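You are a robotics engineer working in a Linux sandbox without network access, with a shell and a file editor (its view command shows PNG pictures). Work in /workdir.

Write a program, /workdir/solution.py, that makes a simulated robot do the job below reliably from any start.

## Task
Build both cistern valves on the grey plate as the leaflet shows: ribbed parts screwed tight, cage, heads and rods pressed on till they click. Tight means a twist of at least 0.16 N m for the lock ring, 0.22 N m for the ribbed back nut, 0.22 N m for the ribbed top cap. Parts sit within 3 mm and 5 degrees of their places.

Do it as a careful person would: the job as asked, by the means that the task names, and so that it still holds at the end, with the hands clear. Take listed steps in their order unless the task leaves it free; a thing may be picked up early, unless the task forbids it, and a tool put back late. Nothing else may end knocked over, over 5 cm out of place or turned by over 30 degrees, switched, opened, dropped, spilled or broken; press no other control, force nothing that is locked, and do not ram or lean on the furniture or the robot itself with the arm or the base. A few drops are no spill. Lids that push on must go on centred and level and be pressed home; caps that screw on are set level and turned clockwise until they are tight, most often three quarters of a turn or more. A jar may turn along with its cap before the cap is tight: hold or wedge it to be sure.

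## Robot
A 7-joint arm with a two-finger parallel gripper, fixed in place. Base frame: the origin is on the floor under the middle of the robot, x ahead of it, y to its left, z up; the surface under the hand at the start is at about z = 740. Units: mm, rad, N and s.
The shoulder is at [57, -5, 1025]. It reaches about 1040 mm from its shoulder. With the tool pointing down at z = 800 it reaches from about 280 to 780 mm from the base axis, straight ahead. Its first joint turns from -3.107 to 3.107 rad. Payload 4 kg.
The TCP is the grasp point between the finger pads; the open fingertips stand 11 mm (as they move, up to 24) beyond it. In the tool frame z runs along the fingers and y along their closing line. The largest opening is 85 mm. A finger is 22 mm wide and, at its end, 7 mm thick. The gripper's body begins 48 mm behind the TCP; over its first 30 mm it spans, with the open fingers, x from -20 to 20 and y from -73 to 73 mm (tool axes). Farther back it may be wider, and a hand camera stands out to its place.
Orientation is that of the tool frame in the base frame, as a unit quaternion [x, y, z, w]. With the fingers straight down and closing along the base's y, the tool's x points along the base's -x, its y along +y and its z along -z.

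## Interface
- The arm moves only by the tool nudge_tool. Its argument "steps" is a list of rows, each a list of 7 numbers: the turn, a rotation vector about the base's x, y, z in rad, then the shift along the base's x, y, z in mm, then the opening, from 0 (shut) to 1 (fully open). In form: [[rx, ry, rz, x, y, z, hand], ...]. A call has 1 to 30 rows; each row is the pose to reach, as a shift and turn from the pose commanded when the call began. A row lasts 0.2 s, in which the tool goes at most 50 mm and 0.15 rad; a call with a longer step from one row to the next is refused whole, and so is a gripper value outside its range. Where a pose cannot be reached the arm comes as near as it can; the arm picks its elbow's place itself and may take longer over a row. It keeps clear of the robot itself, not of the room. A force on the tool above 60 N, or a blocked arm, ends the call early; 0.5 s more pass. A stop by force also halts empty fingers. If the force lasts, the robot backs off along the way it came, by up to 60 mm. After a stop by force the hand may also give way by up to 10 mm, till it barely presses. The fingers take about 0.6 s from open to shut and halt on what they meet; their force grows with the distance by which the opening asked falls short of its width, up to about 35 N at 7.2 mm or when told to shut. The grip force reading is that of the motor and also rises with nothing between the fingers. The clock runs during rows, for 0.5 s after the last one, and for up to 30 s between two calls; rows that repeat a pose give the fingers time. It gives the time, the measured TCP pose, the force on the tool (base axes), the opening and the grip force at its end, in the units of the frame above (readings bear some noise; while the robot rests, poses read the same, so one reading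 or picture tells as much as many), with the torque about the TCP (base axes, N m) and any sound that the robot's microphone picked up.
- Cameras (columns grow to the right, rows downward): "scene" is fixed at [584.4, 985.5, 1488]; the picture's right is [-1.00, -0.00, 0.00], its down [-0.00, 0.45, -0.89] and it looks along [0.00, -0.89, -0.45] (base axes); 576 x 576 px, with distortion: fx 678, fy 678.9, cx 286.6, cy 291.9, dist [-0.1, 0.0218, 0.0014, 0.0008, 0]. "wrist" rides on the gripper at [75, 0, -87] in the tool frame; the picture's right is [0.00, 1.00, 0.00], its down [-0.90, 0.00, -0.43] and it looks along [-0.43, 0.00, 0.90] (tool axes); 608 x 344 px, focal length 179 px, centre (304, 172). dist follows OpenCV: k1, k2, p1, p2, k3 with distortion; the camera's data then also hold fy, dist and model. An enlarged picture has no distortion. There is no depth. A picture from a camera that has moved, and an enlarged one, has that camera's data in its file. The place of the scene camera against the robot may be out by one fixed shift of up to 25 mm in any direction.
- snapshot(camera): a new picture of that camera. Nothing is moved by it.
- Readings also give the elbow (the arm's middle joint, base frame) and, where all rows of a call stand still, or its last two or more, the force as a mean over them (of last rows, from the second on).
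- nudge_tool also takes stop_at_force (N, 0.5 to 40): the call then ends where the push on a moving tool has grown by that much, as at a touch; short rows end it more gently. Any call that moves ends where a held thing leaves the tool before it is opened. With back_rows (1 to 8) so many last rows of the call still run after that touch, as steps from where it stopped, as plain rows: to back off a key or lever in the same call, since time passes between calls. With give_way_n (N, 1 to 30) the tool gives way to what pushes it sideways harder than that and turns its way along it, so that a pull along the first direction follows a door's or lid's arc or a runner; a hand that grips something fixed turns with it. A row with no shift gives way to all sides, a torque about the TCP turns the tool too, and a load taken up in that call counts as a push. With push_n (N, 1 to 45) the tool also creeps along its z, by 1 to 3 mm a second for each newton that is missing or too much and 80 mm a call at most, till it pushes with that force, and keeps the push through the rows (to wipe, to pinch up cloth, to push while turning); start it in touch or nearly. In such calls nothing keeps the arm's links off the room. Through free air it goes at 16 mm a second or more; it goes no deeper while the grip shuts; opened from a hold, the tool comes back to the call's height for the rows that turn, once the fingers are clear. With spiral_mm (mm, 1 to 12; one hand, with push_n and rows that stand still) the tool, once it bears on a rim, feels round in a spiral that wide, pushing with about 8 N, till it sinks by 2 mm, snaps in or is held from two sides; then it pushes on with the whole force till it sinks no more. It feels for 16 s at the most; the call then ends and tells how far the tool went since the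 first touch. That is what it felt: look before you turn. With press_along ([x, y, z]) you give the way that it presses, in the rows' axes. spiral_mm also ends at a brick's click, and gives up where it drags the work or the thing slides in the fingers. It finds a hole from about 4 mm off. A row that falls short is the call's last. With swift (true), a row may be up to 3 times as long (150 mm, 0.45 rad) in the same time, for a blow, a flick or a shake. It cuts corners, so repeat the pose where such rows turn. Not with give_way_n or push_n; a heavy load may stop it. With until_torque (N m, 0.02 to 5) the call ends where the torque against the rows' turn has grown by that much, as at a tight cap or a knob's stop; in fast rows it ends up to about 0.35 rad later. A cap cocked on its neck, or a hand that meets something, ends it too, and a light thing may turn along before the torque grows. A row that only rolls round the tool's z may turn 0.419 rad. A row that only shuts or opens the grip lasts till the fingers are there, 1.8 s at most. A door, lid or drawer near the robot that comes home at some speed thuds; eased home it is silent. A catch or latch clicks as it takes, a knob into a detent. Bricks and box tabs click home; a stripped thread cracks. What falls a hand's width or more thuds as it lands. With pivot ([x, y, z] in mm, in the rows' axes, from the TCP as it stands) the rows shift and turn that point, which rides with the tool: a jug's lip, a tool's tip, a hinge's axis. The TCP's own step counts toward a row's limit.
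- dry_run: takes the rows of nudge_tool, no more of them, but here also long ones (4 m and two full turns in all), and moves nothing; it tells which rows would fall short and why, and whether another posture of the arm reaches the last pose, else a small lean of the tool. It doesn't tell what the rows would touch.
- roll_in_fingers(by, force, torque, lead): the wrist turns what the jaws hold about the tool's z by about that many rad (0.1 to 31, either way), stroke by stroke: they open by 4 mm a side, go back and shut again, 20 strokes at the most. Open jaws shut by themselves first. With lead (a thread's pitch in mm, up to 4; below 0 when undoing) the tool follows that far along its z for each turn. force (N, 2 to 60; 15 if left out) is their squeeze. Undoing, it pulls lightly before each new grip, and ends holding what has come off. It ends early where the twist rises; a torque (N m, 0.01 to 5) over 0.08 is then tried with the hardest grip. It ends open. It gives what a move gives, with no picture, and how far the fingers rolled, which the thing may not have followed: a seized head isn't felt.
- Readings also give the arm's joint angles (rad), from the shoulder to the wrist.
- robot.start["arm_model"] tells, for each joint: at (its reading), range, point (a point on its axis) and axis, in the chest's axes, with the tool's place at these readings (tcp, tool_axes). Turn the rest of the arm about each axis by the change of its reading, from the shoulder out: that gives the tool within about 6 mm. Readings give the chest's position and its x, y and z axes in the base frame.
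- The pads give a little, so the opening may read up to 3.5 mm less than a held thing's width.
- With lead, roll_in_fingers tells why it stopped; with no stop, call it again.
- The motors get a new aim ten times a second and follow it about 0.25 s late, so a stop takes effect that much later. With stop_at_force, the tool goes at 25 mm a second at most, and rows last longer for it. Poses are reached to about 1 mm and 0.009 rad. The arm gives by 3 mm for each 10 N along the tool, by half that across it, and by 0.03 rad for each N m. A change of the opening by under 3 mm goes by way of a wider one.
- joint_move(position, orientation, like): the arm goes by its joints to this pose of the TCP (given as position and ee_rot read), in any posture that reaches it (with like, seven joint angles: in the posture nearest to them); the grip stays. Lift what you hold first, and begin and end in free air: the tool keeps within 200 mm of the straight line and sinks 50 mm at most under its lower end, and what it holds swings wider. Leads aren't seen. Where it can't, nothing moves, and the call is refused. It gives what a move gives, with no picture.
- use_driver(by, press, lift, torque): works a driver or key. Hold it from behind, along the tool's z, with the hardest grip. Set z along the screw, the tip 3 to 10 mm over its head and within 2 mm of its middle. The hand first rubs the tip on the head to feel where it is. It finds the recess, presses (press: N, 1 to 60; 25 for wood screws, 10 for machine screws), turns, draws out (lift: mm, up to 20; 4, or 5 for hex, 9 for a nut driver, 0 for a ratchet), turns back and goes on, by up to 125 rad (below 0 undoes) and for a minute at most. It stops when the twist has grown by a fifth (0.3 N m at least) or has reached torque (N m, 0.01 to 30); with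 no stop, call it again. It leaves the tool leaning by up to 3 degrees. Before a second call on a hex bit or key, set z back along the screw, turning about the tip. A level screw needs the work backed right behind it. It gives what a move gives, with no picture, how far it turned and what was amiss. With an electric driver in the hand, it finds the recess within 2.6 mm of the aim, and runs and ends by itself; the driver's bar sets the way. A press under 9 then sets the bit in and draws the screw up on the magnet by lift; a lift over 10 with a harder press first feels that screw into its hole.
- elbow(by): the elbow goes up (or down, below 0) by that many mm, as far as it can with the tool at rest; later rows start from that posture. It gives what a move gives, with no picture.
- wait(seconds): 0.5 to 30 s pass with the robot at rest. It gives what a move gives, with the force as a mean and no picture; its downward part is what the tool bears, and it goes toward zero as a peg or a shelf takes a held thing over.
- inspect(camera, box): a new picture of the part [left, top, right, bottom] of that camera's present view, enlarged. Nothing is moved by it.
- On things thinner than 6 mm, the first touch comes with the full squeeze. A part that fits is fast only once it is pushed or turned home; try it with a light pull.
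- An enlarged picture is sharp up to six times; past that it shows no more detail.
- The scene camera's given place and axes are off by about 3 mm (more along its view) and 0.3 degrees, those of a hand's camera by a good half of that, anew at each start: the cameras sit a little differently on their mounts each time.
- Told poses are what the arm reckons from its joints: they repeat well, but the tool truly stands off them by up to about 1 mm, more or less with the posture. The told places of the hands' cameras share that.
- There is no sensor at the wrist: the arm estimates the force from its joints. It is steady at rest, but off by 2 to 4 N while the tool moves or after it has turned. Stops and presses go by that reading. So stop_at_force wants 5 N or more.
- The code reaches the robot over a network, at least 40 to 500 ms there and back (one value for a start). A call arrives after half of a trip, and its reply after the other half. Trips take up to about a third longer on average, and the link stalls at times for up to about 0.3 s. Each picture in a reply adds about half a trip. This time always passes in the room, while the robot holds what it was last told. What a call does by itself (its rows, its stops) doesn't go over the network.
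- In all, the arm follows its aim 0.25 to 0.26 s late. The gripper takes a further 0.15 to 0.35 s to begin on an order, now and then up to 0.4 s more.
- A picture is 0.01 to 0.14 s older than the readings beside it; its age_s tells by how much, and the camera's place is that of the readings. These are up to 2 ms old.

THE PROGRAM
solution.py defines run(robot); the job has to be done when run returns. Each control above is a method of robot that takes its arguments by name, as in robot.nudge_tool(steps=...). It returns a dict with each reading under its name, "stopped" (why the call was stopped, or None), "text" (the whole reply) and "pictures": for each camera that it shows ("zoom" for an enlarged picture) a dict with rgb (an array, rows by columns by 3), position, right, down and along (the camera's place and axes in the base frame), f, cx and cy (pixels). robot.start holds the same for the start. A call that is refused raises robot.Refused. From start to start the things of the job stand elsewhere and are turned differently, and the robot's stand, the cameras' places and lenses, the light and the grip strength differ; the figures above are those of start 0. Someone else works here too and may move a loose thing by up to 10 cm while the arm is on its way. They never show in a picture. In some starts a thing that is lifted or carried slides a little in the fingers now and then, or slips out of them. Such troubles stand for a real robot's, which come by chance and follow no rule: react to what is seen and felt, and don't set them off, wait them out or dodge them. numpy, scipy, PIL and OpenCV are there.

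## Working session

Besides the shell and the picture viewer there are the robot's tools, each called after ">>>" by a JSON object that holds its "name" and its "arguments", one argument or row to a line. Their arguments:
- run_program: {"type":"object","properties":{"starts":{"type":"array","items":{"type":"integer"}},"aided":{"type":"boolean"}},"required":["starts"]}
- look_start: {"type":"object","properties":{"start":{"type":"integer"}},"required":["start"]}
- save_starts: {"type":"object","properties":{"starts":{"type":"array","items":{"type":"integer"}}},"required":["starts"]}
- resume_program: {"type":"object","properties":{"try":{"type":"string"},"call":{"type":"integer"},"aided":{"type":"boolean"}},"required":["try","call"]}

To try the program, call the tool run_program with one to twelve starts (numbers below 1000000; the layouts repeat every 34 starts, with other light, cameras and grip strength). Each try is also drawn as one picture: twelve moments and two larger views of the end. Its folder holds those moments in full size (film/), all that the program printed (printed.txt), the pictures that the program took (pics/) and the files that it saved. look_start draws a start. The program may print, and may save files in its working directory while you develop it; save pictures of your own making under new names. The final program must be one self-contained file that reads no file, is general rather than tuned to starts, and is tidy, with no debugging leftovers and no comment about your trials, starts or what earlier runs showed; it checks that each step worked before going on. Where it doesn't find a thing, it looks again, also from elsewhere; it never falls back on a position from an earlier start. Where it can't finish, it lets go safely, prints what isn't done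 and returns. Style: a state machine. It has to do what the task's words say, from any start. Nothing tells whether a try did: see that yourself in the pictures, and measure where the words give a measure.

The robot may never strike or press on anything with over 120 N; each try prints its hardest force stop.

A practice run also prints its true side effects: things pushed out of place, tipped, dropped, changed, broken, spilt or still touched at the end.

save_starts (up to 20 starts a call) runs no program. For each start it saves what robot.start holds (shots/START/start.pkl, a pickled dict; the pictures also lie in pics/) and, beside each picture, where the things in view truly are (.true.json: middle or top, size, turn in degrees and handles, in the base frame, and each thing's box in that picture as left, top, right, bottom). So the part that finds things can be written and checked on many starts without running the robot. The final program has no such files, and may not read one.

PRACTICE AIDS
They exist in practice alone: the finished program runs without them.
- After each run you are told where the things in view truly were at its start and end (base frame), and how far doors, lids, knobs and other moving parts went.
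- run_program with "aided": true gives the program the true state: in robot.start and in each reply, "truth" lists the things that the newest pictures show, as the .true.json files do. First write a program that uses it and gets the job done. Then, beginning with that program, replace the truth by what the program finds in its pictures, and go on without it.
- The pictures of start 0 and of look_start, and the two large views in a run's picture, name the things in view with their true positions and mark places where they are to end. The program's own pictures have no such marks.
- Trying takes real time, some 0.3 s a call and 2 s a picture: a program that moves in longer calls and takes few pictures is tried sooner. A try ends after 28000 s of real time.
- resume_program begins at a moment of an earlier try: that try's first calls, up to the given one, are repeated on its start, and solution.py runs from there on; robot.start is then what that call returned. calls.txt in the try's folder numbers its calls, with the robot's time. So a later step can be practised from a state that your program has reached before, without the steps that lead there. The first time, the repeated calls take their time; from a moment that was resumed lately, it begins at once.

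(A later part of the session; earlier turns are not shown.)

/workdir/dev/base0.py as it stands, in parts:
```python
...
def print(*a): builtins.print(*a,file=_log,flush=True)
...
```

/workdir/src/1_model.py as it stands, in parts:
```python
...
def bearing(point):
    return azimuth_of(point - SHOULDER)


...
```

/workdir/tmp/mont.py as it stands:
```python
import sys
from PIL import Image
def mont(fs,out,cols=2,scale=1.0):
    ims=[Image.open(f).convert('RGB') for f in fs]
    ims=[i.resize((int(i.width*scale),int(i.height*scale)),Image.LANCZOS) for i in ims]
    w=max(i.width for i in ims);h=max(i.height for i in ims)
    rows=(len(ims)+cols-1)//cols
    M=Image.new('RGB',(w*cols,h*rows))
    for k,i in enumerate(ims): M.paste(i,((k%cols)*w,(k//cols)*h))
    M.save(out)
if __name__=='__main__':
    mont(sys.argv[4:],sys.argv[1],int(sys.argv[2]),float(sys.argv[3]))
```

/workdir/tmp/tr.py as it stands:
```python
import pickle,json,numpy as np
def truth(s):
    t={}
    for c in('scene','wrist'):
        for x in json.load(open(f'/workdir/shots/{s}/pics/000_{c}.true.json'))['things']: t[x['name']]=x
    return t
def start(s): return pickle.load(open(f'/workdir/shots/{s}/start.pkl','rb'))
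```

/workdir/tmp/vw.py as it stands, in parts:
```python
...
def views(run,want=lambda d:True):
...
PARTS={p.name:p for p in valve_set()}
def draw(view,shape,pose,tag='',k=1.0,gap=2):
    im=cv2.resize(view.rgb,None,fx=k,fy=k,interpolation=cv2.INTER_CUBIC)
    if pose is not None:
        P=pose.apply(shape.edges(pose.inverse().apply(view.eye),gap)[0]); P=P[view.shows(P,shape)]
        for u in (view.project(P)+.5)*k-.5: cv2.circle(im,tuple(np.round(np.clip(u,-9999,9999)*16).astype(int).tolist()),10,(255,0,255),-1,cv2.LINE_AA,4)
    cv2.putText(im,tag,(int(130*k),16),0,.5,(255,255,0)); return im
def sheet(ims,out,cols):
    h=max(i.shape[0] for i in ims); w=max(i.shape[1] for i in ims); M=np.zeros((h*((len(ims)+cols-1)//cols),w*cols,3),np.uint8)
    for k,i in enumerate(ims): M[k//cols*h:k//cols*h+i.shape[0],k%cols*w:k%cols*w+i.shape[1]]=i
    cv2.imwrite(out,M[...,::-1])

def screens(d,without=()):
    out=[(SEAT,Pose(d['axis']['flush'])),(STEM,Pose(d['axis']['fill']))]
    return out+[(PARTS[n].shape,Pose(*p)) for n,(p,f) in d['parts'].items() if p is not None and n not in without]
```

```bash
cd /workdir; tmp/L 028_start1 8 14 200; cat > tmp/B <<'EOF'
#!/bin/bash
# B run [from to] : only the notable lines
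/workdir/tmp/S $1 ${2:-0} ${3:-99999} ${4:-150} | grep -v '^[0-9]* \(found\|hold\|loose\|gripped\|held\|insert\)\|== \(CHOOSE\|APPROACH\|PICK\|CARRY\|LINE_UP\|INSERT\|RELEASE\|CHECK\|CLICK\) .* 1 clicks' | uniq | sed -e 's/TRUE d /T/' -e 's/ clicks / c/'
EOF
chmod +x tmp/B; tmp/B 028_start6
```

```text
8   > nudge {n:1,last:[0,0,0,0,0,0,1.0]} [15.0,558.3,1100.1] F [3.14,1.02,-0.45] T [-0.17,0.46,0.16] w 85.20 0.10 q3,6,7 [-0.02,1.24,-0.01] t 12.80  
9   > nudge {n:3,last:[0,0,0,0,0,-30,1.0]} [14.9,558.5,1070.1] F [1.3,0.3,0.8] T [-0.23,0.15,0.21] w 85.20 0.10 q3,6,7 [-0.03,1.15,-0.01] t 14.10  
9 END real 12
2 == SURVEY None 1 c0 real 2
27 == CALIBRATE None 1 c0 real 52
43 cal [0.65 -0.96 1.98] [-0.15 -0.01 -0.01] [565.33 -283.37 740. ] [491.3 -357.52 740. ] 104.78 {'flush': ([571.69, -278.45, 740. ]), 'fill': ([496.3
64 check rubber washer 0.61 [-0.49 -0.7 0. ] T[-0.2 -0.2 0.1] foot 20 yaw 176 tilt 0
87 check flush seal 0.67 [0.21 -0.43 0. ] T[-0.5 -0.8 -0.4] foot 32 yaw -148 tilt 0
103 == WIND_NUT ribbed back nut 1 c0 real 250
103 arc 2.52 0.42
195 twist 0.38 True
197 wound ribbed back nut T[0.3 -0.5 10.6] foot 29 yaw 174 tilt 0
204 check ribbed back nut 0.51 [-0.13 -0.43 0. ] T[0.2 -1. -0.4] foot 29 yaw 174 tilt 0
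226 check overflow pipe 0.71 [0.11 0.04 0. ] T[-0.4 -0.8 -0.8] foot 36 yaw 100 tilt 0
248 check blue float 0.60 [-0.04 0.41 0. ] T[0.3 -0.1 -0.4] foot 45 yaw 172 tilt 0
269 check weight ring 0.65 [0.07 -0.85 0. ] T[-0.6 -0.2 -0.4] foot 40 yaw -52 tilt 0
290 check inlet filter 0.54 [0.35 -0.27 0. ] T[-0.4 -0.8 0.5] foot 111 yaw -136 tilt 0
312 check yellow float 0.62 [0.32 -0.48 0. ] T[-0.4 -0.8 -0.4] foot 52 yaw 46 tilt 0
335 check inlet head 0.34 [-0.03 -0.14 0. ] T[0.3 -0.7 -0.8] foot 117 yaw 174 tilt 0
357 check valve cage 0.34 [0.03 0.04 0. ] T[-0.6 -0.3 -0.3] foot 24 yaw -158 tilt 0
367 == RECOVER lock ring 1 c2 real 901
370 dropped lock ring REL 268.00 base -158.00 24.00 T[748.0, 45.0, 749.0] foot 0 yaw 110 tilt 0
370 == SEARCH lock ring 1 c2 real 906
402 tumbled lock ring [747.03 44.57 749.2 ] 0.76 0.22 T[-0. -0.7 0.4] foot 0 yaw 110 tilt 0
402 == APPROACH lock ring 2 c2 real 962
405 == PICK lock ring 2 c2 real 968
410 == CARRY lock ring 2 c2 real 976
416 == RUN_DOWN lock ring 1 c2 real 994
426 rub 12 4.75 foot 128.73 sunk 0.57 twist 0
427 rubbed lock ring REL 340.00 base -162.00 24.00 T[-0.7 0.6 0.9] foot 127 yaw 178 tilt 0
434 rub 12 4.75 foot 126.43 sunk 2.30 twist 0
435 rubbed lock ring REL 70.00 base -163.00 24.00 T[0.3 -0.4 1.6] foot 125 yaw -93 tilt 0
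442 rub 12 4.75 foot 124.03 sunk 2.40 twist 0
443 rubbed lock ring REL 159.00 base -163.00 24.00 T[0.3 -0.4 1.2] foot 123 yaw -4 tilt 0
450 rub 12 4.75 foot 121.93 sunk 2.10 twist 0
451 rubbed lock ring REL 250.00 base -164.00 24.00 T[0.3 -0.4 1.1] foot 120 yaw 86 tilt 0
458 rub 12 4.75 foot 121.43 sunk 0.50 twist 0
459 rubbed lock ring REL 243.00 base -10.00 24.00 T[-0.7 -0.4 0.6] foot 120 yaw -127 tilt 0
459 == TIGHTEN_RING lock ring 1 c1 real 1179
477 twist -0.01 missing 1
478 twisted lock ring REL 236.00 base -35.00 24.00 T[0.3 -0.4 0.6] foot 120 yaw -159 tilt 0
478 == TIGHTEN_RING lock ring 2 c1 real 1223
496 twist 0.01 missing 1
497 twisted lock ring REL 237.00 base -70.00 24.00 T[0.3 0.6 0.6] foot 120 yaw 167 tilt 0
497 == TIGHTEN_RING lock ring 3 c1 real 1265
515 twist 0.01 missing 1
516 twisted lock ring REL 236.00 base -103.00 24.00 T[0.3 -0.4 0.6] foot 120 yaw 133 tilt 0
516 == TIGHTEN_RING lock ring 4 c1 real 1312
534 twist -0.02 missing 1
535 twisted lock ring REL 236.00 base -137.00 24.00 T[0.3 -0.4 0.6] foot 120 yaw 99 tilt 0
535 == TIGHTEN_RING lock ring 5 c1 real 1351
555 twist 0.00 missing 1
556 twisted lock ring REL 236.00 base -166.00 24.00 T[0.3 -0.4 0.6] foot 120 yaw 70 tilt 0
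556 == TIGHTEN_RING lock ring 6 c1 real 1398
576 twist 0.01 missing 1
577 twisted lock ring REL 236.00 base 160.00 24.00 T[0.3 0.6 0.6] foot 120 yaw 36 tilt 0
577 == TIGHTEN_RING lock ring 7 c1 real 1443
595 twist 0.01 missing 1
596 twisted lock ring REL 236.00 base 125.00 24.00 T[0.3 -0.4 0.6] foot 120 yaw 1 tilt 0
596 == TIGHTEN_RING lock ring 8 c1 real 1483
613 rub 28 1.00 foot 120.93 sunk 0.50 twist 0.10
614 rubbed lock ring REL 236.00 base 75.00 24.00 T[0.3 -0.4 0.1] foot 120 yaw -49 tilt 0
614 == TIGHTEN_RING lock ring 9 c1 real 1524
627 rub 28 1.00 foot 120.73 sunk 0.20 twist 0.16
628 rubbed lock ring REL 236.00 base 27.00 24.00 T[-0.7 -0.4 -0.1] foot 120 yaw -97 tilt 0
634 check lock ring 0.54 [0.1 -0.22 0. ] T[-0.6 -0.6 -0.8] foot 120 yaw -97 tilt 0
634 == PRESS_AGAIN lock ring 1 c1 real 1580
641 == CHECK lock ring 2 c2 real 1598
647 check lock ring 0.53 [0.11 -0.09 0. ] T[-0.6 -0.5 -0.8] foot 120 yaw -96 tilt 0
669 check diaphragm plug 0.57 [0.91 -1.22 0. ] T[0.2 0.1 -0.5] foot 155 yaw 60 tilt 1
684 == RUN_DOWN ribbed top cap 1 c2 real 1695
694 rub 12 4.75 foot 159.33 sunk 0.17 twist 0
695 rubbed ribbed top cap REL 256.00 base 174.00 117.00 T[0.3 -0.7 1.4] foot 157 yaw 70 tilt 1
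702 rub 12 4.75 foot 157.53 sunk 1.80 twist 0
703 rubbed ribbed top cap REL 345.00 base 173.00 117.00 T[0.3 -0.7 1.6] foot 155 yaw 158 tilt 1
710 rub 12 4.75 foot 155.53 sunk 2.00 twist 0
711 rubbed ribbed top cap REL 74.00 base 172.00 117.00 T[0.3 -0.7 1.6] foot 153 yaw -114 tilt 1
718 rub 12 4.75 foot 153.83 sunk 1.70 twist 0
719 rubbed ribbed top cap REL 163.00 base 172.00 117.00 T[0.3 -0.7 0.9] foot 152 yaw -25 tilt 1
726 rub 12 4.75 foot 153.53 sunk 0.30 twist 0
727 rubbed ribbed top cap REL 161.00 base -68.00 117.00 T[0.3 -0.7 1.6] foot 152 yaw 93 tilt 0
727 == TIGHTEN_CAP ribbed top cap 1 c2 real 1886
737 wedged ribbed top cap REL 148.00 base -75.00 115.00 T[-2.7 -4.7 0.6] foot 149 yaw 73 tilt 8
742 twist 0.44
755 check ribbed top cap 0.38 [-0.3 0.15 0. ] T[-0. -0.5 -0.9] foot 152 yaw 74 tilt 1
780 check rod head 0.33 [-0.33 0.06 0. ] T[-0. -0.3 -0.4] foot 157 yaw -137 tilt 0
780 == PRESS_AGAIN rod head 1 c2 real 2043
791 == CHECK rod head 2 c3 real 2075
798 check rod head 0.31 [-0.2 -0.07 0. ] T[0.1 -0.4 -0.4] foot 157 yaw -137 tilt 0
820 check green push rod 0.49 [0.89 0.89 0. ] T[-0.4 -0.7 0. ] foot 181 yaw 93 tilt 0
843 check orange push rod 0.47 [-0.8 -0.7 0. ] T[-0.2 -1. 0. ] foot 181 yaw 12 tilt 0
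843 == PARK orange push rod 1 c5 real 2173
845 parked orange push rod T[-0.2 -1. 0. ] foot 181 yaw 12 tilt 0
845 END real 2176
```

View /workdir/runs/028_start6/film.png

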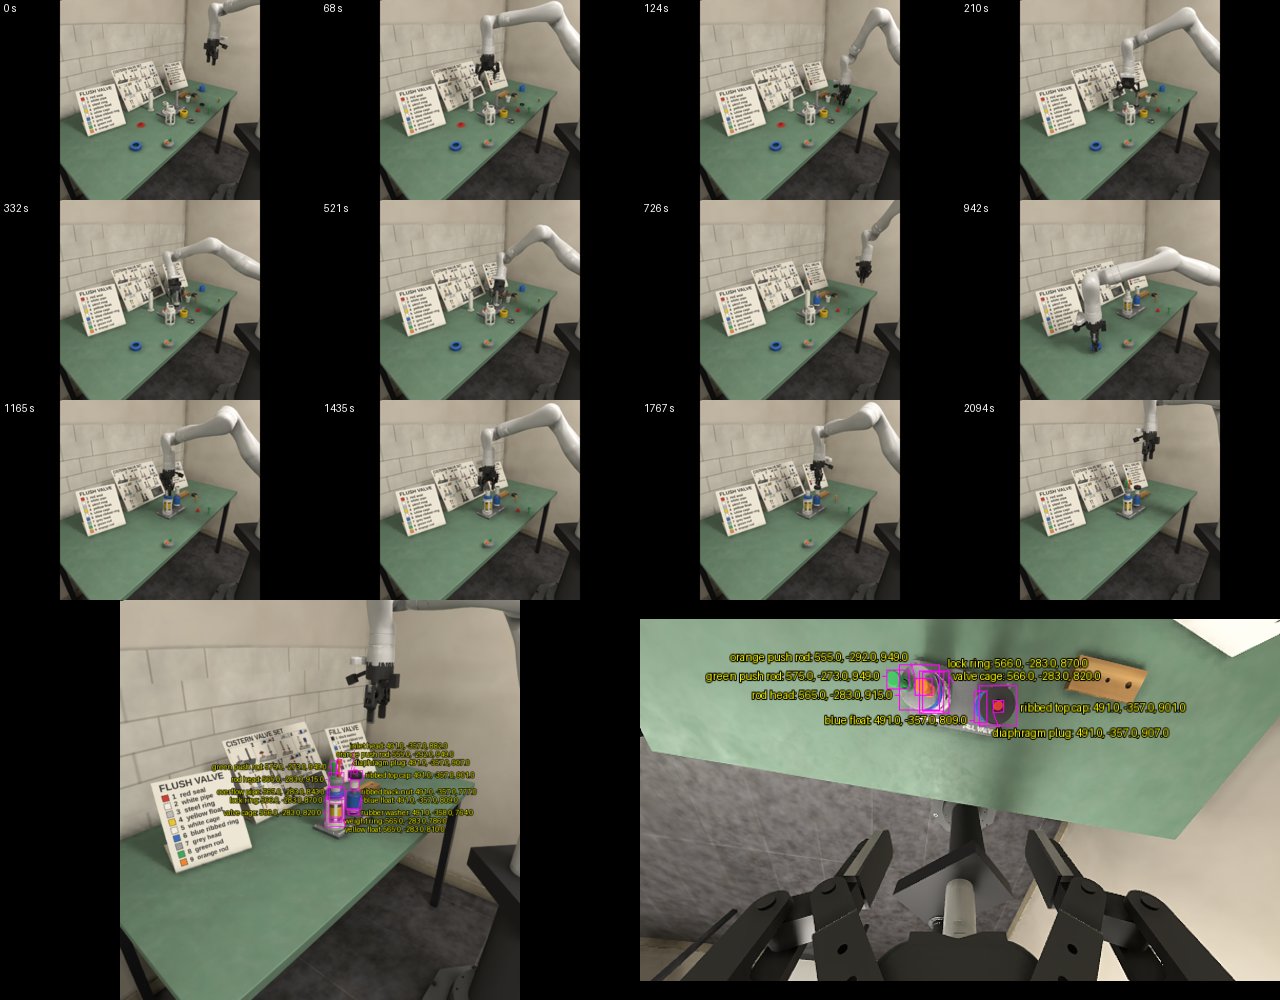

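```bash
cd /workdir && tmp/B 028_start4 0 9999 130 | grep -v ' check .* 0\.[4-9][0-9] \['; echo; tmp/B 028_start10 0 900 130 | grep -v ' check .* 0\.[4-9][0-9] \['; grep -v '^[0-9]*   >' runs/028_start1/log.txt | head -30 | cut -c1-250; tmp/L 028_start1 0 8 200
```

```text
2 == SURVEY None 1 c0 real 2
23 == CALIBRATE None 1 c0 real 38
39 cal [1.11 -1.53 1.54] [-0.05 -0.18 -0.09] [388.14 -389.77 740. ] [313.94 -463.86 740. ] 104.86 {'flush': ([384.39, -391.16, 740
77 blocked flush seal T[0.1 0.1 -0.6] foot 82 yaw 76 tilt 0
78 == LINE_UP flush seal 2 c0 real 162
80 == INSERT flush seal 2 c0 real 165
105 == WIND_NUT ribbed back nut 1 c0 real 221
105 arc -0.84 -2.38
202 twist 0.34 False
236 twist 0.60 True
238 wound ribbed back nut T[-1.1 -0.9 10.6] foot 29 yaw -3 tilt 0
379 check inlet head 0.37 [-0.01 0.17 0. ] T[-1.1 -0.7 -0.8] foot 117 yaw -111 tilt 0
415 == RUN_DOWN lock ring 1 c1 real 869
425 rub 12 4.75 foot 128.73 sunk 0.57 twist 0
426 rubbed lock ring REL 247.00 base 36.00 25.00 T[-0.9 -0.8 -0.1] foot 128 yaw -77 tilt 0
433 rub 12 4.75 foot 126.93 sunk 1.80 twist 0
434 rubbed lock ring REL 339.00 base 34.00 25.00 T[-0.9 -0.8 1.1] foot 126 yaw 13 tilt 0
441 rub 12 4.75 foot 125.13 sunk 1.80 twist 0
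442 rubbed lock ring REL 77.00 base 33.00 25.00 T[-0.9 -0.8 1.3] foot 124 yaw 110 tilt 0
449 rub 12 4.75 foot 123.03 sunk 2.10 twist 0
450 rubbed lock ring REL 180.00 base 30.00 25.00 T[-0.9 -0.8 1.2] foot 122 yaw -150 tilt 0
457 rub 12 4.75 foot 121.63 sunk 1.40 twist 0
458 rubbed lock ring REL 165.00 base -154.00 24.00 T[0.1 0.2 0.8] foot 120 yaw 11 tilt 0
465 rub 12 4.75 foot 121.43 sunk 0.20 twist 0
466 rubbed lock ring REL 162.00 base 0.00 24.00 T[0.1 0.2 0.6] foot 120 yaw 162 tilt 0
466 == TIGHTEN_RING lock ring 1 c1 real 1070
484 twist -0.18 missing 1
485 twisted lock ring REL 162.00 base -34.00 24.00 T[0.1 -0.8 0.6] foot 120 yaw 128 tilt 0
485 == TIGHTEN_RING lock ring 2 c1 real 1095
503 twist 0.10 missing 1
504 twisted lock ring REL 162.00 base -69.00 24.00 T[0.1 -0.8 0.6] foot 120 yaw 93 tilt 0
504 == TIGHTEN_RING lock ring 3 c1 real 1122
524 twist 0.00 missing 1
525 twisted lock ring REL 162.00 base -103.00 24.00 T[-0.9 -0.8 0.6] foot 120 yaw 59 tilt 0
525 == TIGHTEN_RING lock ring 4 c1 real 1157
545 twist 0.17 missing 1
546 twisted lock ring REL 162.00 base -138.00 24.00 T[-0.9 0.2 0.6] foot 120 yaw 24 tilt 0
552 == PRESS_AGAIN lock ring 1 c1 real 1205
557 == CHECK lock ring 2 c2 real 1215
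599 == RUN_DOWN ribbed top cap 1 c2 real 1297
609 rub 12 4.75 foot 159.33 sunk 0.17 twist 0
610 rubbed ribbed top cap REL 284.00 base -112.00 117.00 T[-0.1 -0.7 1.4] foot 157 yaw 172 tilt 1
617 rub 12 4.75 foot 157.63 sunk 1.70 twist 0
618 rubbed ribbed top cap REL 19.00 base -113.00 117.00 T[-0.1 -0.7 1.7] foot 155 yaw -94 tilt 1
625 rub 12 4.75 foot 155.83 sunk 1.80 twist 0
626 rubbed ribbed top cap REL 117.00 base -114.00 117.00 T[-0.1 -0.7 0.9] foot 153 yaw 3 tilt 2
633 rub 12 4.75 foot 154.03 sunk 1.80 twist 0
634 rubbed ribbed top cap REL 214.00 base -116.00 117.00 T[-0.1 -0.7 1.1] foot 152 yaw 98 tilt 1
641 rub 12 4.75 foot 153.53 sunk 0.50 twist 0
642 rubbed ribbed top cap REL 188.00 base 47.00 117.00 T[-1.1 -0.7 1.6] foot 152 yaw -125 tilt 0
642 == TIGHTEN_CAP ribbed top cap 1 c2 real 1463
652 wedged ribbed top cap REL 163.00 base 38.00 115.00 T[-5.1 -3.7 0.6] foot 148 yaw -159 tilt 9
657 twist 0.72
695 check rod head 0.37 [-0.18 0.27 0. ] T[-1. -0.5 -0.4] foot 157 yaw -136 tilt 0
695 == PRESS_AGAIN rod head 1 c2 real 1612
706 == CHECK rod head 2 c3 real 1651
757 == PARK orange push rod 1 c5 real 1756
759 parked orange push rod T[-0.3 -0.5 0. ] foot 181 yaw -57 tilt 0
759 END real 1759

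2 == SURVEY None 1 c0 real 2
27 == CALIBRATE None 1 c0 real 48
43 cal [0.44 1.17 -2.8 ] [0.01 -0.1 -0.05] [530.52 -247.41 740. ] [456.22 -321.53 740. ] 104.94 {'flush': ([532.69, -248.45, 740. 
75 == RECOVER flush seal 1 c0 real 165
78 dropped flush seal T[682.0, -248.0, 747.0] foot 0 yaw -10 tilt 0
78 == SEARCH flush seal 1 c0 real 170
111 tumbled flush seal [681.96 -248.28 746.65] 0.70 0.05 T[0.1 -0.2 0.1] foot 0 yaw -10 tilt 0
118 tumbled orange push rod [321. -501. 769.] 0.69 56.82 T[0.2 0.1 -0. ] foot -5 yaw 12 tilt 57
118 == APPROACH flush seal 2 c0 real 255
122 == PICK flush seal 2 c0 real 263
124 == APPROACH flush seal 3 c0 real 266
127 == SEARCH flush seal 1 c0 real 268
163 tumbled flush seal [679.45 -308.83 746.65] 0.71 0.29 T[0.5 0.2 -0.2] foot 0 yaw -11 tilt 0
163 == APPROACH flush seal 4 c0 real 325
168 == PICK flush seal 3 c0 real 334
173 == CARRY flush seal 2 c0 real 340
203 == WIND_NUT ribbed back nut 1 c0 real 399
203 arc 2.52 0.42
281 twist 0.23 False
311 twist 0.68 True
313 wound ribbed back nut T[0.2 0.5 10.6] foot 29 yaw -137 tilt 0
454 check inlet head 0.30 [-0.24 0.64 0. ] T[-0. 1.1 -0.8] foot 117 yaw -160 tilt 1
475 check valve cage 0.37 [0.06 -0.01 0. ] T[0.6 0.6 -0.3] foot 24 yaw 47 tilt 0
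490 == RUN_DOWN lock ring 1 c2 real 1085
500 rub 12 4.75 foot 128.43 sunk 0.87 twist 0
501 rubbed lock ring REL 124.00 base 45.00 24.00 T[1.5 0.6 1.6] foot 127 yaw 169 tilt 0
508 rub 12 4.75 foot 126.03 sunk 2.40 twist 0
509 rubbed lock ring REL 213.00 base 45.00 24.00 T[1.5 -0.4 1.2] foot 125 yaw -102 tilt 0
516 rub 12 4.75 foot 123.93 sunk 2.10 twist 0
517 rubbed lock ring REL 304.00 base 44.00 24.00 T[1.5 -0.4 1.1] foot 122 yaw -12 tilt 0
524 rub 12 4.75 foot 121.63 sunk 2.30 twist 0
525 rubbed lock ring REL 51.00 base 28.00 24.00 T[0.5 0.6 0.8] foot 120 yaw 79 tilt 0
532 rub 12 4.75 foot 121.43 sunk 0.20 twist 0
533 rubbed lock ring REL 41.00 base -172.00 24.00 T[0.5 0.6 0.6] foot 120 yaw -131 tilt 0
533 == TIGHTEN_RING lock ring 1 c1 real 1266
551 twist 0.02 missing 1
552 twisted lock ring REL 33.00 base 162.00 24.00 T[-0.5 -0.4 0.6] foot 120 yaw -165 tilt 0
552 == TIGHTEN_RING lock ring 2 c1 real 1304
570 twist 0.02 missing 1
571 twisted lock ring REL 34.00 base 130.00 24.00 T[0.5 -0.4 0.6] foot 120 yaw 164 tilt 0
571 == TIGHTEN_RING lock ring 3 c1 real 1341
591 twist -0.00 missing 1
592 twisted lock ring REL 33.00 base 96.00 24.00 T[-0.5 0.6 0.6] foot 120 yaw 129 tilt 0
592 == TIGHTEN_RING lock ring 4 c1 real 1390
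610 twist -0.01 missing 1
611 twisted lock ring REL 34.00 base 61.00 24.00 T[-0.5 -0.4 0.6] foot 120 yaw 95 tilt 0
611 == TIGHTEN_RING lock ring 5 c1 real 1427
631 twist -0.02 missing 1
632 twisted lock ring REL 33.00 base 27.00 24.00 T[-0.5 0.6 0.6] foot 120 yaw 60 tilt 0
632 == TIGHTEN_RING lock ring 6 c1 real 1469
652 twist -0.00 missing 1
653 twisted lock ring REL 33.00 base -7.00 24.00 T[-0.5 -0.4 0.6] foot 120 yaw 26 tilt 0
653 == TIGHTEN_RING lock ring 7 c1 real 1510
673 twist 0.14 missing 0
674 twisted lock ring REL 34.00 base -19.00 24.00 T[0.5 0.6 0.6] foot 120 yaw 15 tilt 0
674 == TIGHTEN_RING lock ring 8 c2 real 1549
690 rub 28 1.00 foot 120.63 sunk 0.80 twist 0.26
691 rubbed lock ring REL 34.00 base -55.00 24.00 T[0.5 0.6 -0.2] foot 120 yaw -21 tilt 0
697 == PRESS_AGAIN lock ring 1 c1 real 1601
702 == CHECK lock ring 2 c2 real 1612
742 == RUN_DOWN ribbed top cap 1 c2 real 1694
752 rub 12 4.75 foot 159.23 sunk 0.27 twist 0
753 rubbed ribbed top cap REL 178.00 base -161.00 117.00 T[1. 0.1 1.3] foot 157 yaw 17 tilt 1
760 rub 12 4.75 foot 157.53 sunk 1.70 twist 0
761 rubbed ribbed top cap REL 276.00 base -163.00 117.00 T[1. 1.1 1.6] foot 155 yaw 113 tilt 1
768 rub 12 4.75 foot 155.63 sunk 1.90 twist 0
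769 rubbed ribbed top cap REL 12.00 base -164.00 117.00 T[1. 1.1 0.7] foot 153 yaw -152 tilt 1
776 rub 12 4.75 foot 153.93 sunk 1.70 twist 0
777 rubbed ribbed top cap REL 110.00 base -165.00 117.00 T[1. 1.1 1. ] foot 152 yaw -55 tilt 1
784 rub 12 4.75 foot 153.33 sunk 0.60 twist 0
785 rubbed ribbed top cap REL 77.00 base 19.00 117.00 T[-0. 1.1 1.4] foot 152 yaw 96 tilt 0
785 == TIGHTEN_CAP ribbed top cap 1 c2 real 1866
795 wedged ribbed top cap REL 58.00 base 6.00 114.00 T[-5. -2.9 0.4] foot 147 yaw 64 tilt 10
800 twist 0.40
813 check ribbed top cap 0.28 [-0.18 -0.59 0. ] T[-0.2 0.5 0.1] foot 152 yaw 64 tilt 1
838 check rod head 0.27 [0.05 0.11 0. ] T[0.6 0.7 -0.4] foot 157 yaw -136 tilt 0
838 == PRESS_AGAIN rod head 1 c2 real 2017
849 == CHECK rod head 2 c3 real 2049
856 check rod head 0.24 [-0.24 -0.16 0. ] T[0.3 0.4 -0.4] foot 157 yaw -136 tilt 0
856 == SEARCH rod head 1 c3 real 2061
888 tumbled rod head [915. -291. 757.65] 0.15 149.05 T[370.7 -44.7 -155.8] foot 157 yaw -136 tilt 0
898 tumbled rod head [483. -798. 757.65] 0.20 106.12 T[-64.1 -567.9 -168.7] foot 157 yaw -136 tilt 0
 File "solution.py", line 1774, in run
 job.run()
 ~~~~~~~^^
 File "solution.py", line 1856, in _jrun
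 _Jrun(j,setup(j,state) or state)
 ~~~~~^^^^^^^^^^^^^^^^^^^^^^^^^^^
 File "solution.py", line 1230, in run
 raise Trouble(f"the step {state.name} keeps failing")
<run_path>.Trouble: the step SEARCH keeps failing

2 == SURVEY None 1 clicks 0 real 2
5   !REFUSED joint_move it found no way there; nothing moved {'position': [-37.84074131070838, 551.3866060576472, 1100.0], 'like': [1.746413254476952, 0.39158856196118874, 0.0, 1.2317309239700749, -2.7191823558392986e-18, 1.2382731676585295, 2.364965
6   !REFUSED joint_move it found no way there; nothing moved {'position': [-37.84074131070838, 551.3866060576472, 1100.0], 'like': [1.746413254476952, 0.39158856196118874, 0.0, 1.2317309239700749, -2.7191823558392986e-18, 1.2382731676585295, 2.364965
7   !REFUSED joint_move it found no way there; nothing moved {'position': [-37.84074131070838, 551.3866060576472, 1100.0], 'like': [1.746413254476952, 0.39158856196118874, 0.0, 1.2317309239700749, -2.7191823558392986e-18, 1.2382731676585295, 2.364965
7 Traceback (most recent call last):
  File "solution.py", line 873, in jump
    self.read(self.robot.joint_move(position=pose.p.tolist(), like=posture(pose).tolist(),
              ~~~~~~~~~~~~~~~~~~~~~^^^^^^^^^^^^^^^^^^^^^^^^^^^^^^^^^^^^^^^^^^^^^^^^^^^^^^^
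                                    orientation=Rotation.from_matrix(pose.R).as_quat().tolist()))
                                    ^^^^^^^^^^^^^^^^^^^^^^^^^^^^^^^^^^^^^^^^^^^^^^^^^^^^^^^^^^^^
  File "solution.py", line 1799, in g
    try: r=f(**kw)
           ~^^^^^^
           ~~~~~~~~~~~~^^
Refused: it found no way there; nothing moved

During handling of the above exception, another exception occurred:

Traceback (most recent call last):
  File "solution.py", line 873, in jump
    self.read(self.robot.joint_move(position=pose.p.tolist(), like=posture(pose).tolist(),
              ~~~~~~~~~~~~~~~~~~~~~^^^^^^^^^^^^^^^^^^^^^^^^^^^^^^^^^^^^^^^^^^^^^^^^^^^^^^^
  File "solution.py", line 1799, in g
    try: r=f(**kw)
2   > wait {seconds:0.5} [226.6,400.3,1040.0] F [0.22,-0.54,0.03] T [0.1,-0.03,0.06] w 85.20 0.20 q3,6,7 [-0.01,1.33,1.97] t 1.30  
2 == SURVEY None 1 clicks 0 real 2
3   > nudge {n:1,last:[0,0,0,0,0,0,1.0]} [226.6,400.3,1040.0] F [0.22,-0.34,0.44] T [0.15,-0.02,0.06] w 85.20 0.00 q3,6,7 [-0.01,1.33,1.97] t 2.20  
4   > joint {} [173.4,548.6,1099.3] F [3.0,-0.4,0.4] T [0.09,0.39,0.16] w 85.20 0.10 q3,6,7 [0.01,1.24,0.0] t 8.70  
5   !REFUSED joint_move it found no way there; nothing moved {position:[-37.84074131070838,551.3866060576472,1100.0],like:[1.746413254476952,0.39158856196118874,0,1.2317309239700749,-2.719182355839298
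6   > joint {} [67.7,559.9,1099.5] F [2.3,-1.7,0.9] T [0.49,0.22,0.32] w 85.20 0.10 q3,6,7 [-0.02,1.24,-0.01] t 10.50  
6   !REFUSED joint_move it found no way there; nothing moved {position:[-37.84074131070838,551.3866060576472,1100.0],like:[1.746413254476952,0.39158856196118874,0,1.2317309239700749,-2.719182355839298
7   > joint {} [14.5,558.3,1099.9] F [3.4,0,-0.1] T [0.15,0.64,0.23] w 85.20 0.00 q3,6,7 [-0.02,1.24,-0.01] t 11.70  
7   !REFUSED joint_move it found no way there; nothing moved {position:[-37.84074131070838,551.3866060576472,1100.0],like:[1.746413254476952,0.39158856196118874,0,1.2317309239700749,-2.719182355839298
7 Traceback (most recent call last):
8   > nudge {n:1,last:[0,0,0,0,0,0,1.0]} [15.0,558.3,1100.1] F [3.14,1.02,-0.45] T [-0.17,0.46,0.16] w 85.20 0.10 q3,6,7 [-0.02,1.24,-0.01] t 12.80  
```

```bash
cd /workdir && tmp/L 028_start6 459 490 185 | grep -v '> wait' | sed -e 's/q3,6,7//' -e 's/ t [0-9.]* //'; for s in 6 4 10; do echo $s; grep 'heard' runs/028_start$s/log.txt | sed -e 's/  > nudge//' -e "s/'//g" -e 's/} \[.*{heard://' -e 's/0\.0,/0/g' | cut -c1-70 | awk '{printf "%s %s %s %s| ", $1,$2,$3,$NF}'; echo; done
```

```text
459 rubbed lock ring REL 243.00 base -10.00 24.00 TRUE d [-0.7 -0.4  0.6] foot 120 yaw -127 tilt 0
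459 == TIGHTEN_RING lock ring 1 clicks 1 real 1179
459 hold 33.72 ((29.638044259511016,76),0,array([-0.51, 0.8 , 0.  , 1.25, 0.  , 1.09, 0.28]))
460   > nudge {n:2,last:[0,0,0,0,0,43.61,0.42]} [564.7,-283.3,953.8] F [-2.0,0.7,-0.2] T [-0.19,-0.14,-0.1] w 35.50 0.10  [0.17,1.32,0.08] 
461   > joint {} [565.7,-283.3,954.7] F [0,-0.1,0.9] T [-0.01,0.06,-0.14] w 35.50 0.10  [0.01,1.32,0.29] 
462   > nudge {n:1,last:[0,0,0,0,0,0,0.89]} [565.7,-283.2,954.6] F [0.13,-0.57,0.59] T [0.08,0.04,-0.1] w 75.60 0.10  [0.01,1.32,0.29] 
463   > nudge {saf:14,n:6,last:[0,0,0,0,0,-90,0.89]} [565.5,-283.2,864.9] F [0.3,1.8,0.3] T [-0.26,0.06,0.11] w 75.60 0.00  [0.01,1.1,0.29] 
464   > nudge {n:1,last:[0,0,0,0,0,0,0.0]} [565.2,-282.9,865.3] F [-0.67,2.26,1.16] T [-0.28,0,0.12] w 59.50 33.80  [0.01,1.1,0.29] {heard:snap}
465   > nudge {n:1,last:[0,0,0,0,0,0,0.89]} [565.2,-282.9,864.6] F [-0.1,0.79,0.39] T [-0.02,0.1,0.07] w 76.30 0.00  [0.01,1.09,0.29] 
466   > nudge {n:5,last:[0,0,-0.28,-0.03,-0.04,17.68,0.89]} [565.9,-283.2,882.4] F [1.5,2.2,0.0] T [-0.41,0.22,0.08] w 76.30 0.00  [0.08,1.14,0.04] 
467   > nudge {n:1,last:[0,0,0,0,0,0,0.67]} [565.9,-283.2,882.4] F [2.03,2.04,-0.03] T [-0.38,0.25,0.06] w 57.10 0.00  [0.08,1.14,0.05] 
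468   > nudge {n:14,last:[0,0,0,0,0,0,0.54]} [565.9,-283.1,882.5] F [2.05,2.02,-0.21] T [-0.35,0.29,0.04] w 51.60 19.90  [0.08,1.14,0.05] 
470   > nudge {n:13,last:[0,0,-0.6,0,0,0,0.54]} [565.8,-283.4,882.4] F [-0.2,1.5,0.2] T [-0.25,-0.07,0.12] w 51.60 20.50  [0.23,1.14,-0.47] {heard:pop}
474   > nudge {n:1,last:[0,0,0,0,0,0,0.77]} [565.8,-283.4,882.4] F [-0.42,1.46,0.39] T [-0.24,0.01,0.13] w 66.00 0.00  [0.23,1.14,-0.47] 
477 twist -0.01 missing 1
478 twisted lock ring REL 236.00 base -35.00 24.00 TRUE d [ 0.3 -0.4  0.6] foot 120 yaw -159 tilt 0
478 == TIGHTEN_RING lock ring 2 clicks 1 real 1223
478 hold 33.72 ((29.638044259511016,76),0,array([-0.51, 0.8 , 0.  , 1.25, 0.  , 1.09, 0.28]))
479   > nudge {n:2,last:[0,0,0,0,0,42.32,0.77]} [565.9,-283.6,925.7] F [-0.7,1.2,-0.4] T [-0.19,-0.02,0.02] w 66.00 0.00  [0.24,1.25,-0.48] 
480   > joint {} [565.6,-284.2,924.6] F [1.3,1.3,0.1] T [-0.29,0.16,0.12] w 66.00 0.00  [0.03,1.24,0.29] 
481   > nudge {n:1,last:[0,0,0,0,0,0,0.89]} [565.7,-284.1,924.7] F [1.28,0.78,0.2] T [-0.23,0.17,0.13] w 76.00 0.00  [0.03,1.24,0.29] 
482   > nudge {saf:14,n:4,last:[0,0,0,0,0,-60,0.89]} [565.1,-283.2,864.1] F [-2.0,0,0.8] T [0.15,-0.21,-0.03] w 76.00 0.10  [0.03,1.09,0.29] 
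483   > nudge {n:1,last:[0,0,0,0,0,0,0.0]} [565.8,-282.8,864.9] F [-1.46,-0.04,1.44] T [0.15,-0.09,0.01] w 58.80 33.80  [0.03,1.1,0.29] {heard:snap}
484   > nudge {n:1,last:[0,0,0,0,0,0,0.89]} [565.8,-282.8,864.9] F [-1.49,-0.08,1.49] T [0.13,-0.12,0.0] w 76.00 0.00  [0.03,1.1,0.29] 
485   > nudge {n:5,last:[0,0,-0.28,-0.03,-0.04,17.68,0.89]} [565.9,-283.7,883.1] F [-1.4,-0.2,-0.9] T [0.14,-0.11,-0.12] w 76.00 0.10  [0.1,1.14,0.06] 
486   > nudge {n:1,last:[0,0,0,0,0,0,0.67]} [565.8,-283.7,882.8] F [-1.24,0.04,-0.64] T [0.15,-0.04,-0.12] w 56.90 0.00  [0.1,1.14,0.06] 
487   > nudge {n:14,last:[0,0,0,0,0,0,0.54]} [565.4,-283.4,883.1] F [-0.9,0.18,-0.37] T [0.09,-0.1,-0.15] w 51.10 16.40  [0.1,1.13,0.06] {heard:pop}
489   > nudge {n:13,last:[0,0,-0.6,0,0,0,0.54]} [565.2,-284.0,882.8] F [-0.8,0,0.5] T [-0.05,-0.16,-0.02] w 51.10 16.60  [0.25,1.14,-0.47] 
6
327 {push_n: 24, snap}| 350 {stop_at_force: 7, snap}| 423 {push_n: 12, pop}| 464 {n: 1, snap}| 470 {n: 13, pop}| 483 {n: 1, snap}| 487 {n: 14, pop}| 502 {n: 1, snap}| 508 {n: 13, pop}| 521 {n: 1, snap}| 525 {n: 14, pop}| 542 {n: 2, snap}| 548 {n: 13, pop}| 563 {n: 2, snap}| 567 {n: 14, pop}| 582 {n: 1, snap}| 586 {n: 14, pop}| 640 {n: 2, snap}| 770 {push_n: 24, snap}| 790 {n: 1, snap}| 812 {stop_at_force: 7, snap}| 835 {stop_at_force: 7, snap}| 
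4
371 {push_n: 24, snap}| 394 {stop_at_force: 7, snap}| 414 {stop_at_force: 7, pop}| 471 {n: 1, snap}| 475 {n: 14, pop}| 490 {n: 1, snap}| 494 {n: 14, pop}| 511 {n: 2, snap}| 515 {n: 14, pop}| 532 {n: 2, snap}| 536 {n: 14, pop}| 556 {n: 1, snap}| 685 {push_n: 24, snap}| 705 {n: 1, snap}| 727 {stop_at_force: 7, snap}| 749 {stop_at_force: 7, snap}| 
10
446 {push_n: 24, snap}| 468 {stop_at_force: 7, snap}| 497 {push_n: 12, pop}| 538 {n: 1, snap}| 544 {n: 13, pop}| 557 {n: 1, snap}| 563 {n: 13, pop}| 578 {n: 2, snap}| 582 {n: 14, pop}| 597 {n: 1, snap}| 601 {n: 14, pop}| 618 {n: 2, snap}| 622 {n: 14, pop}| 639 {n: 2, snap}| 643 {n: 14, pop}| 660 {n: 2, snap}| 681 {push_n: 28, pop}| 701 {n: 1, snap}| 828 {push_n: 24, snap}| 848 {n: 1, snap}| 
```

```bash
cd /workdir && ls runs/028_start1/film | tail -4; python3 tmp/mont.py tmp/m.jpg 2 1.0 $(ls runs/028_start1/film/* | tail -2)
```

```text
08_14s.png
09_14s.png
10_14s.png
11_14s.png
```

View /workdir/tmp/m.jpg

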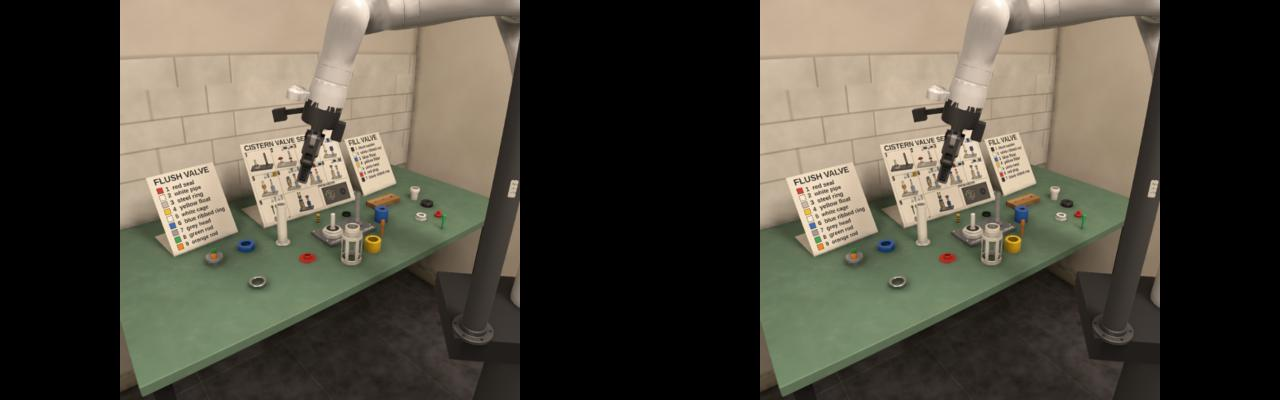

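```bash
cd /workdir
cd tmp && python3 - <<'EOF'
from vw import *
from tr import truth,start
for s in range(20):
    T=truth(s); b=[bearing(np.array(t['centre'])) for t in T.values()]
    print(s,'%.2f %.2f'%(min(b),max(b)),'hand %.2f'%bearing(np.array(start(s)['position'])),end=' | ')
ims=[]
for run in ('028_start6',):
    D=views(run,lambda d:d['tag'] in('check','loose','held') and d['name'] in('inlet head','rod head','ribbed top cap','valve cage'))
    for n in ('inlet head','rod head','ribbed top cap','valve cage'):
        for tag in ('loose','check'):
            d=[d for d in D if d['name']==n and d['tag']==tag][0]; d['view'].screens=screens(d)
            ims.append(draw(d['view'],PARTS[n].shape,d['pose'],'',1.5,4)[:,230:-230])
sheet(ims,'m.jpg',4)
EOF
```

```text
0 -1.35 0.04 hand -0.90 | 1 0.32 1.61 hand 1.18 | 2 -1.27 0.09 hand 0.16 | 3 -1.28 0.16 hand -0.39 | 4 -1.68 -0.14 hand -0.64 | 5 -1.46 -0.08 hand -0.93 | 6 -1.38 0.05 hand -1.04 | 7 -1.27 0.06 hand -0.71 | 8 -1.20 0.15 hand 0.17 | 9 -1.05 0.13 hand -0.92 | 10 -1.48 0.20 hand -0.95 | 11 -1.41 -0.05 hand -0.20 | 12 -1.37 0.06 hand -0.16 | 13 -0.15 1.43 hand 1.26 | 14 -0.05 1.33 hand 1.43 | 15 -1.33 0.18 hand -0.38 | 16 -1.33 0.10 hand -1.01 | 17 -1.22 0.01 hand 0.13 | 18 0.04 1.39 hand 1.25 | 19 -1.34 0.04 hand -0.23 | 
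```

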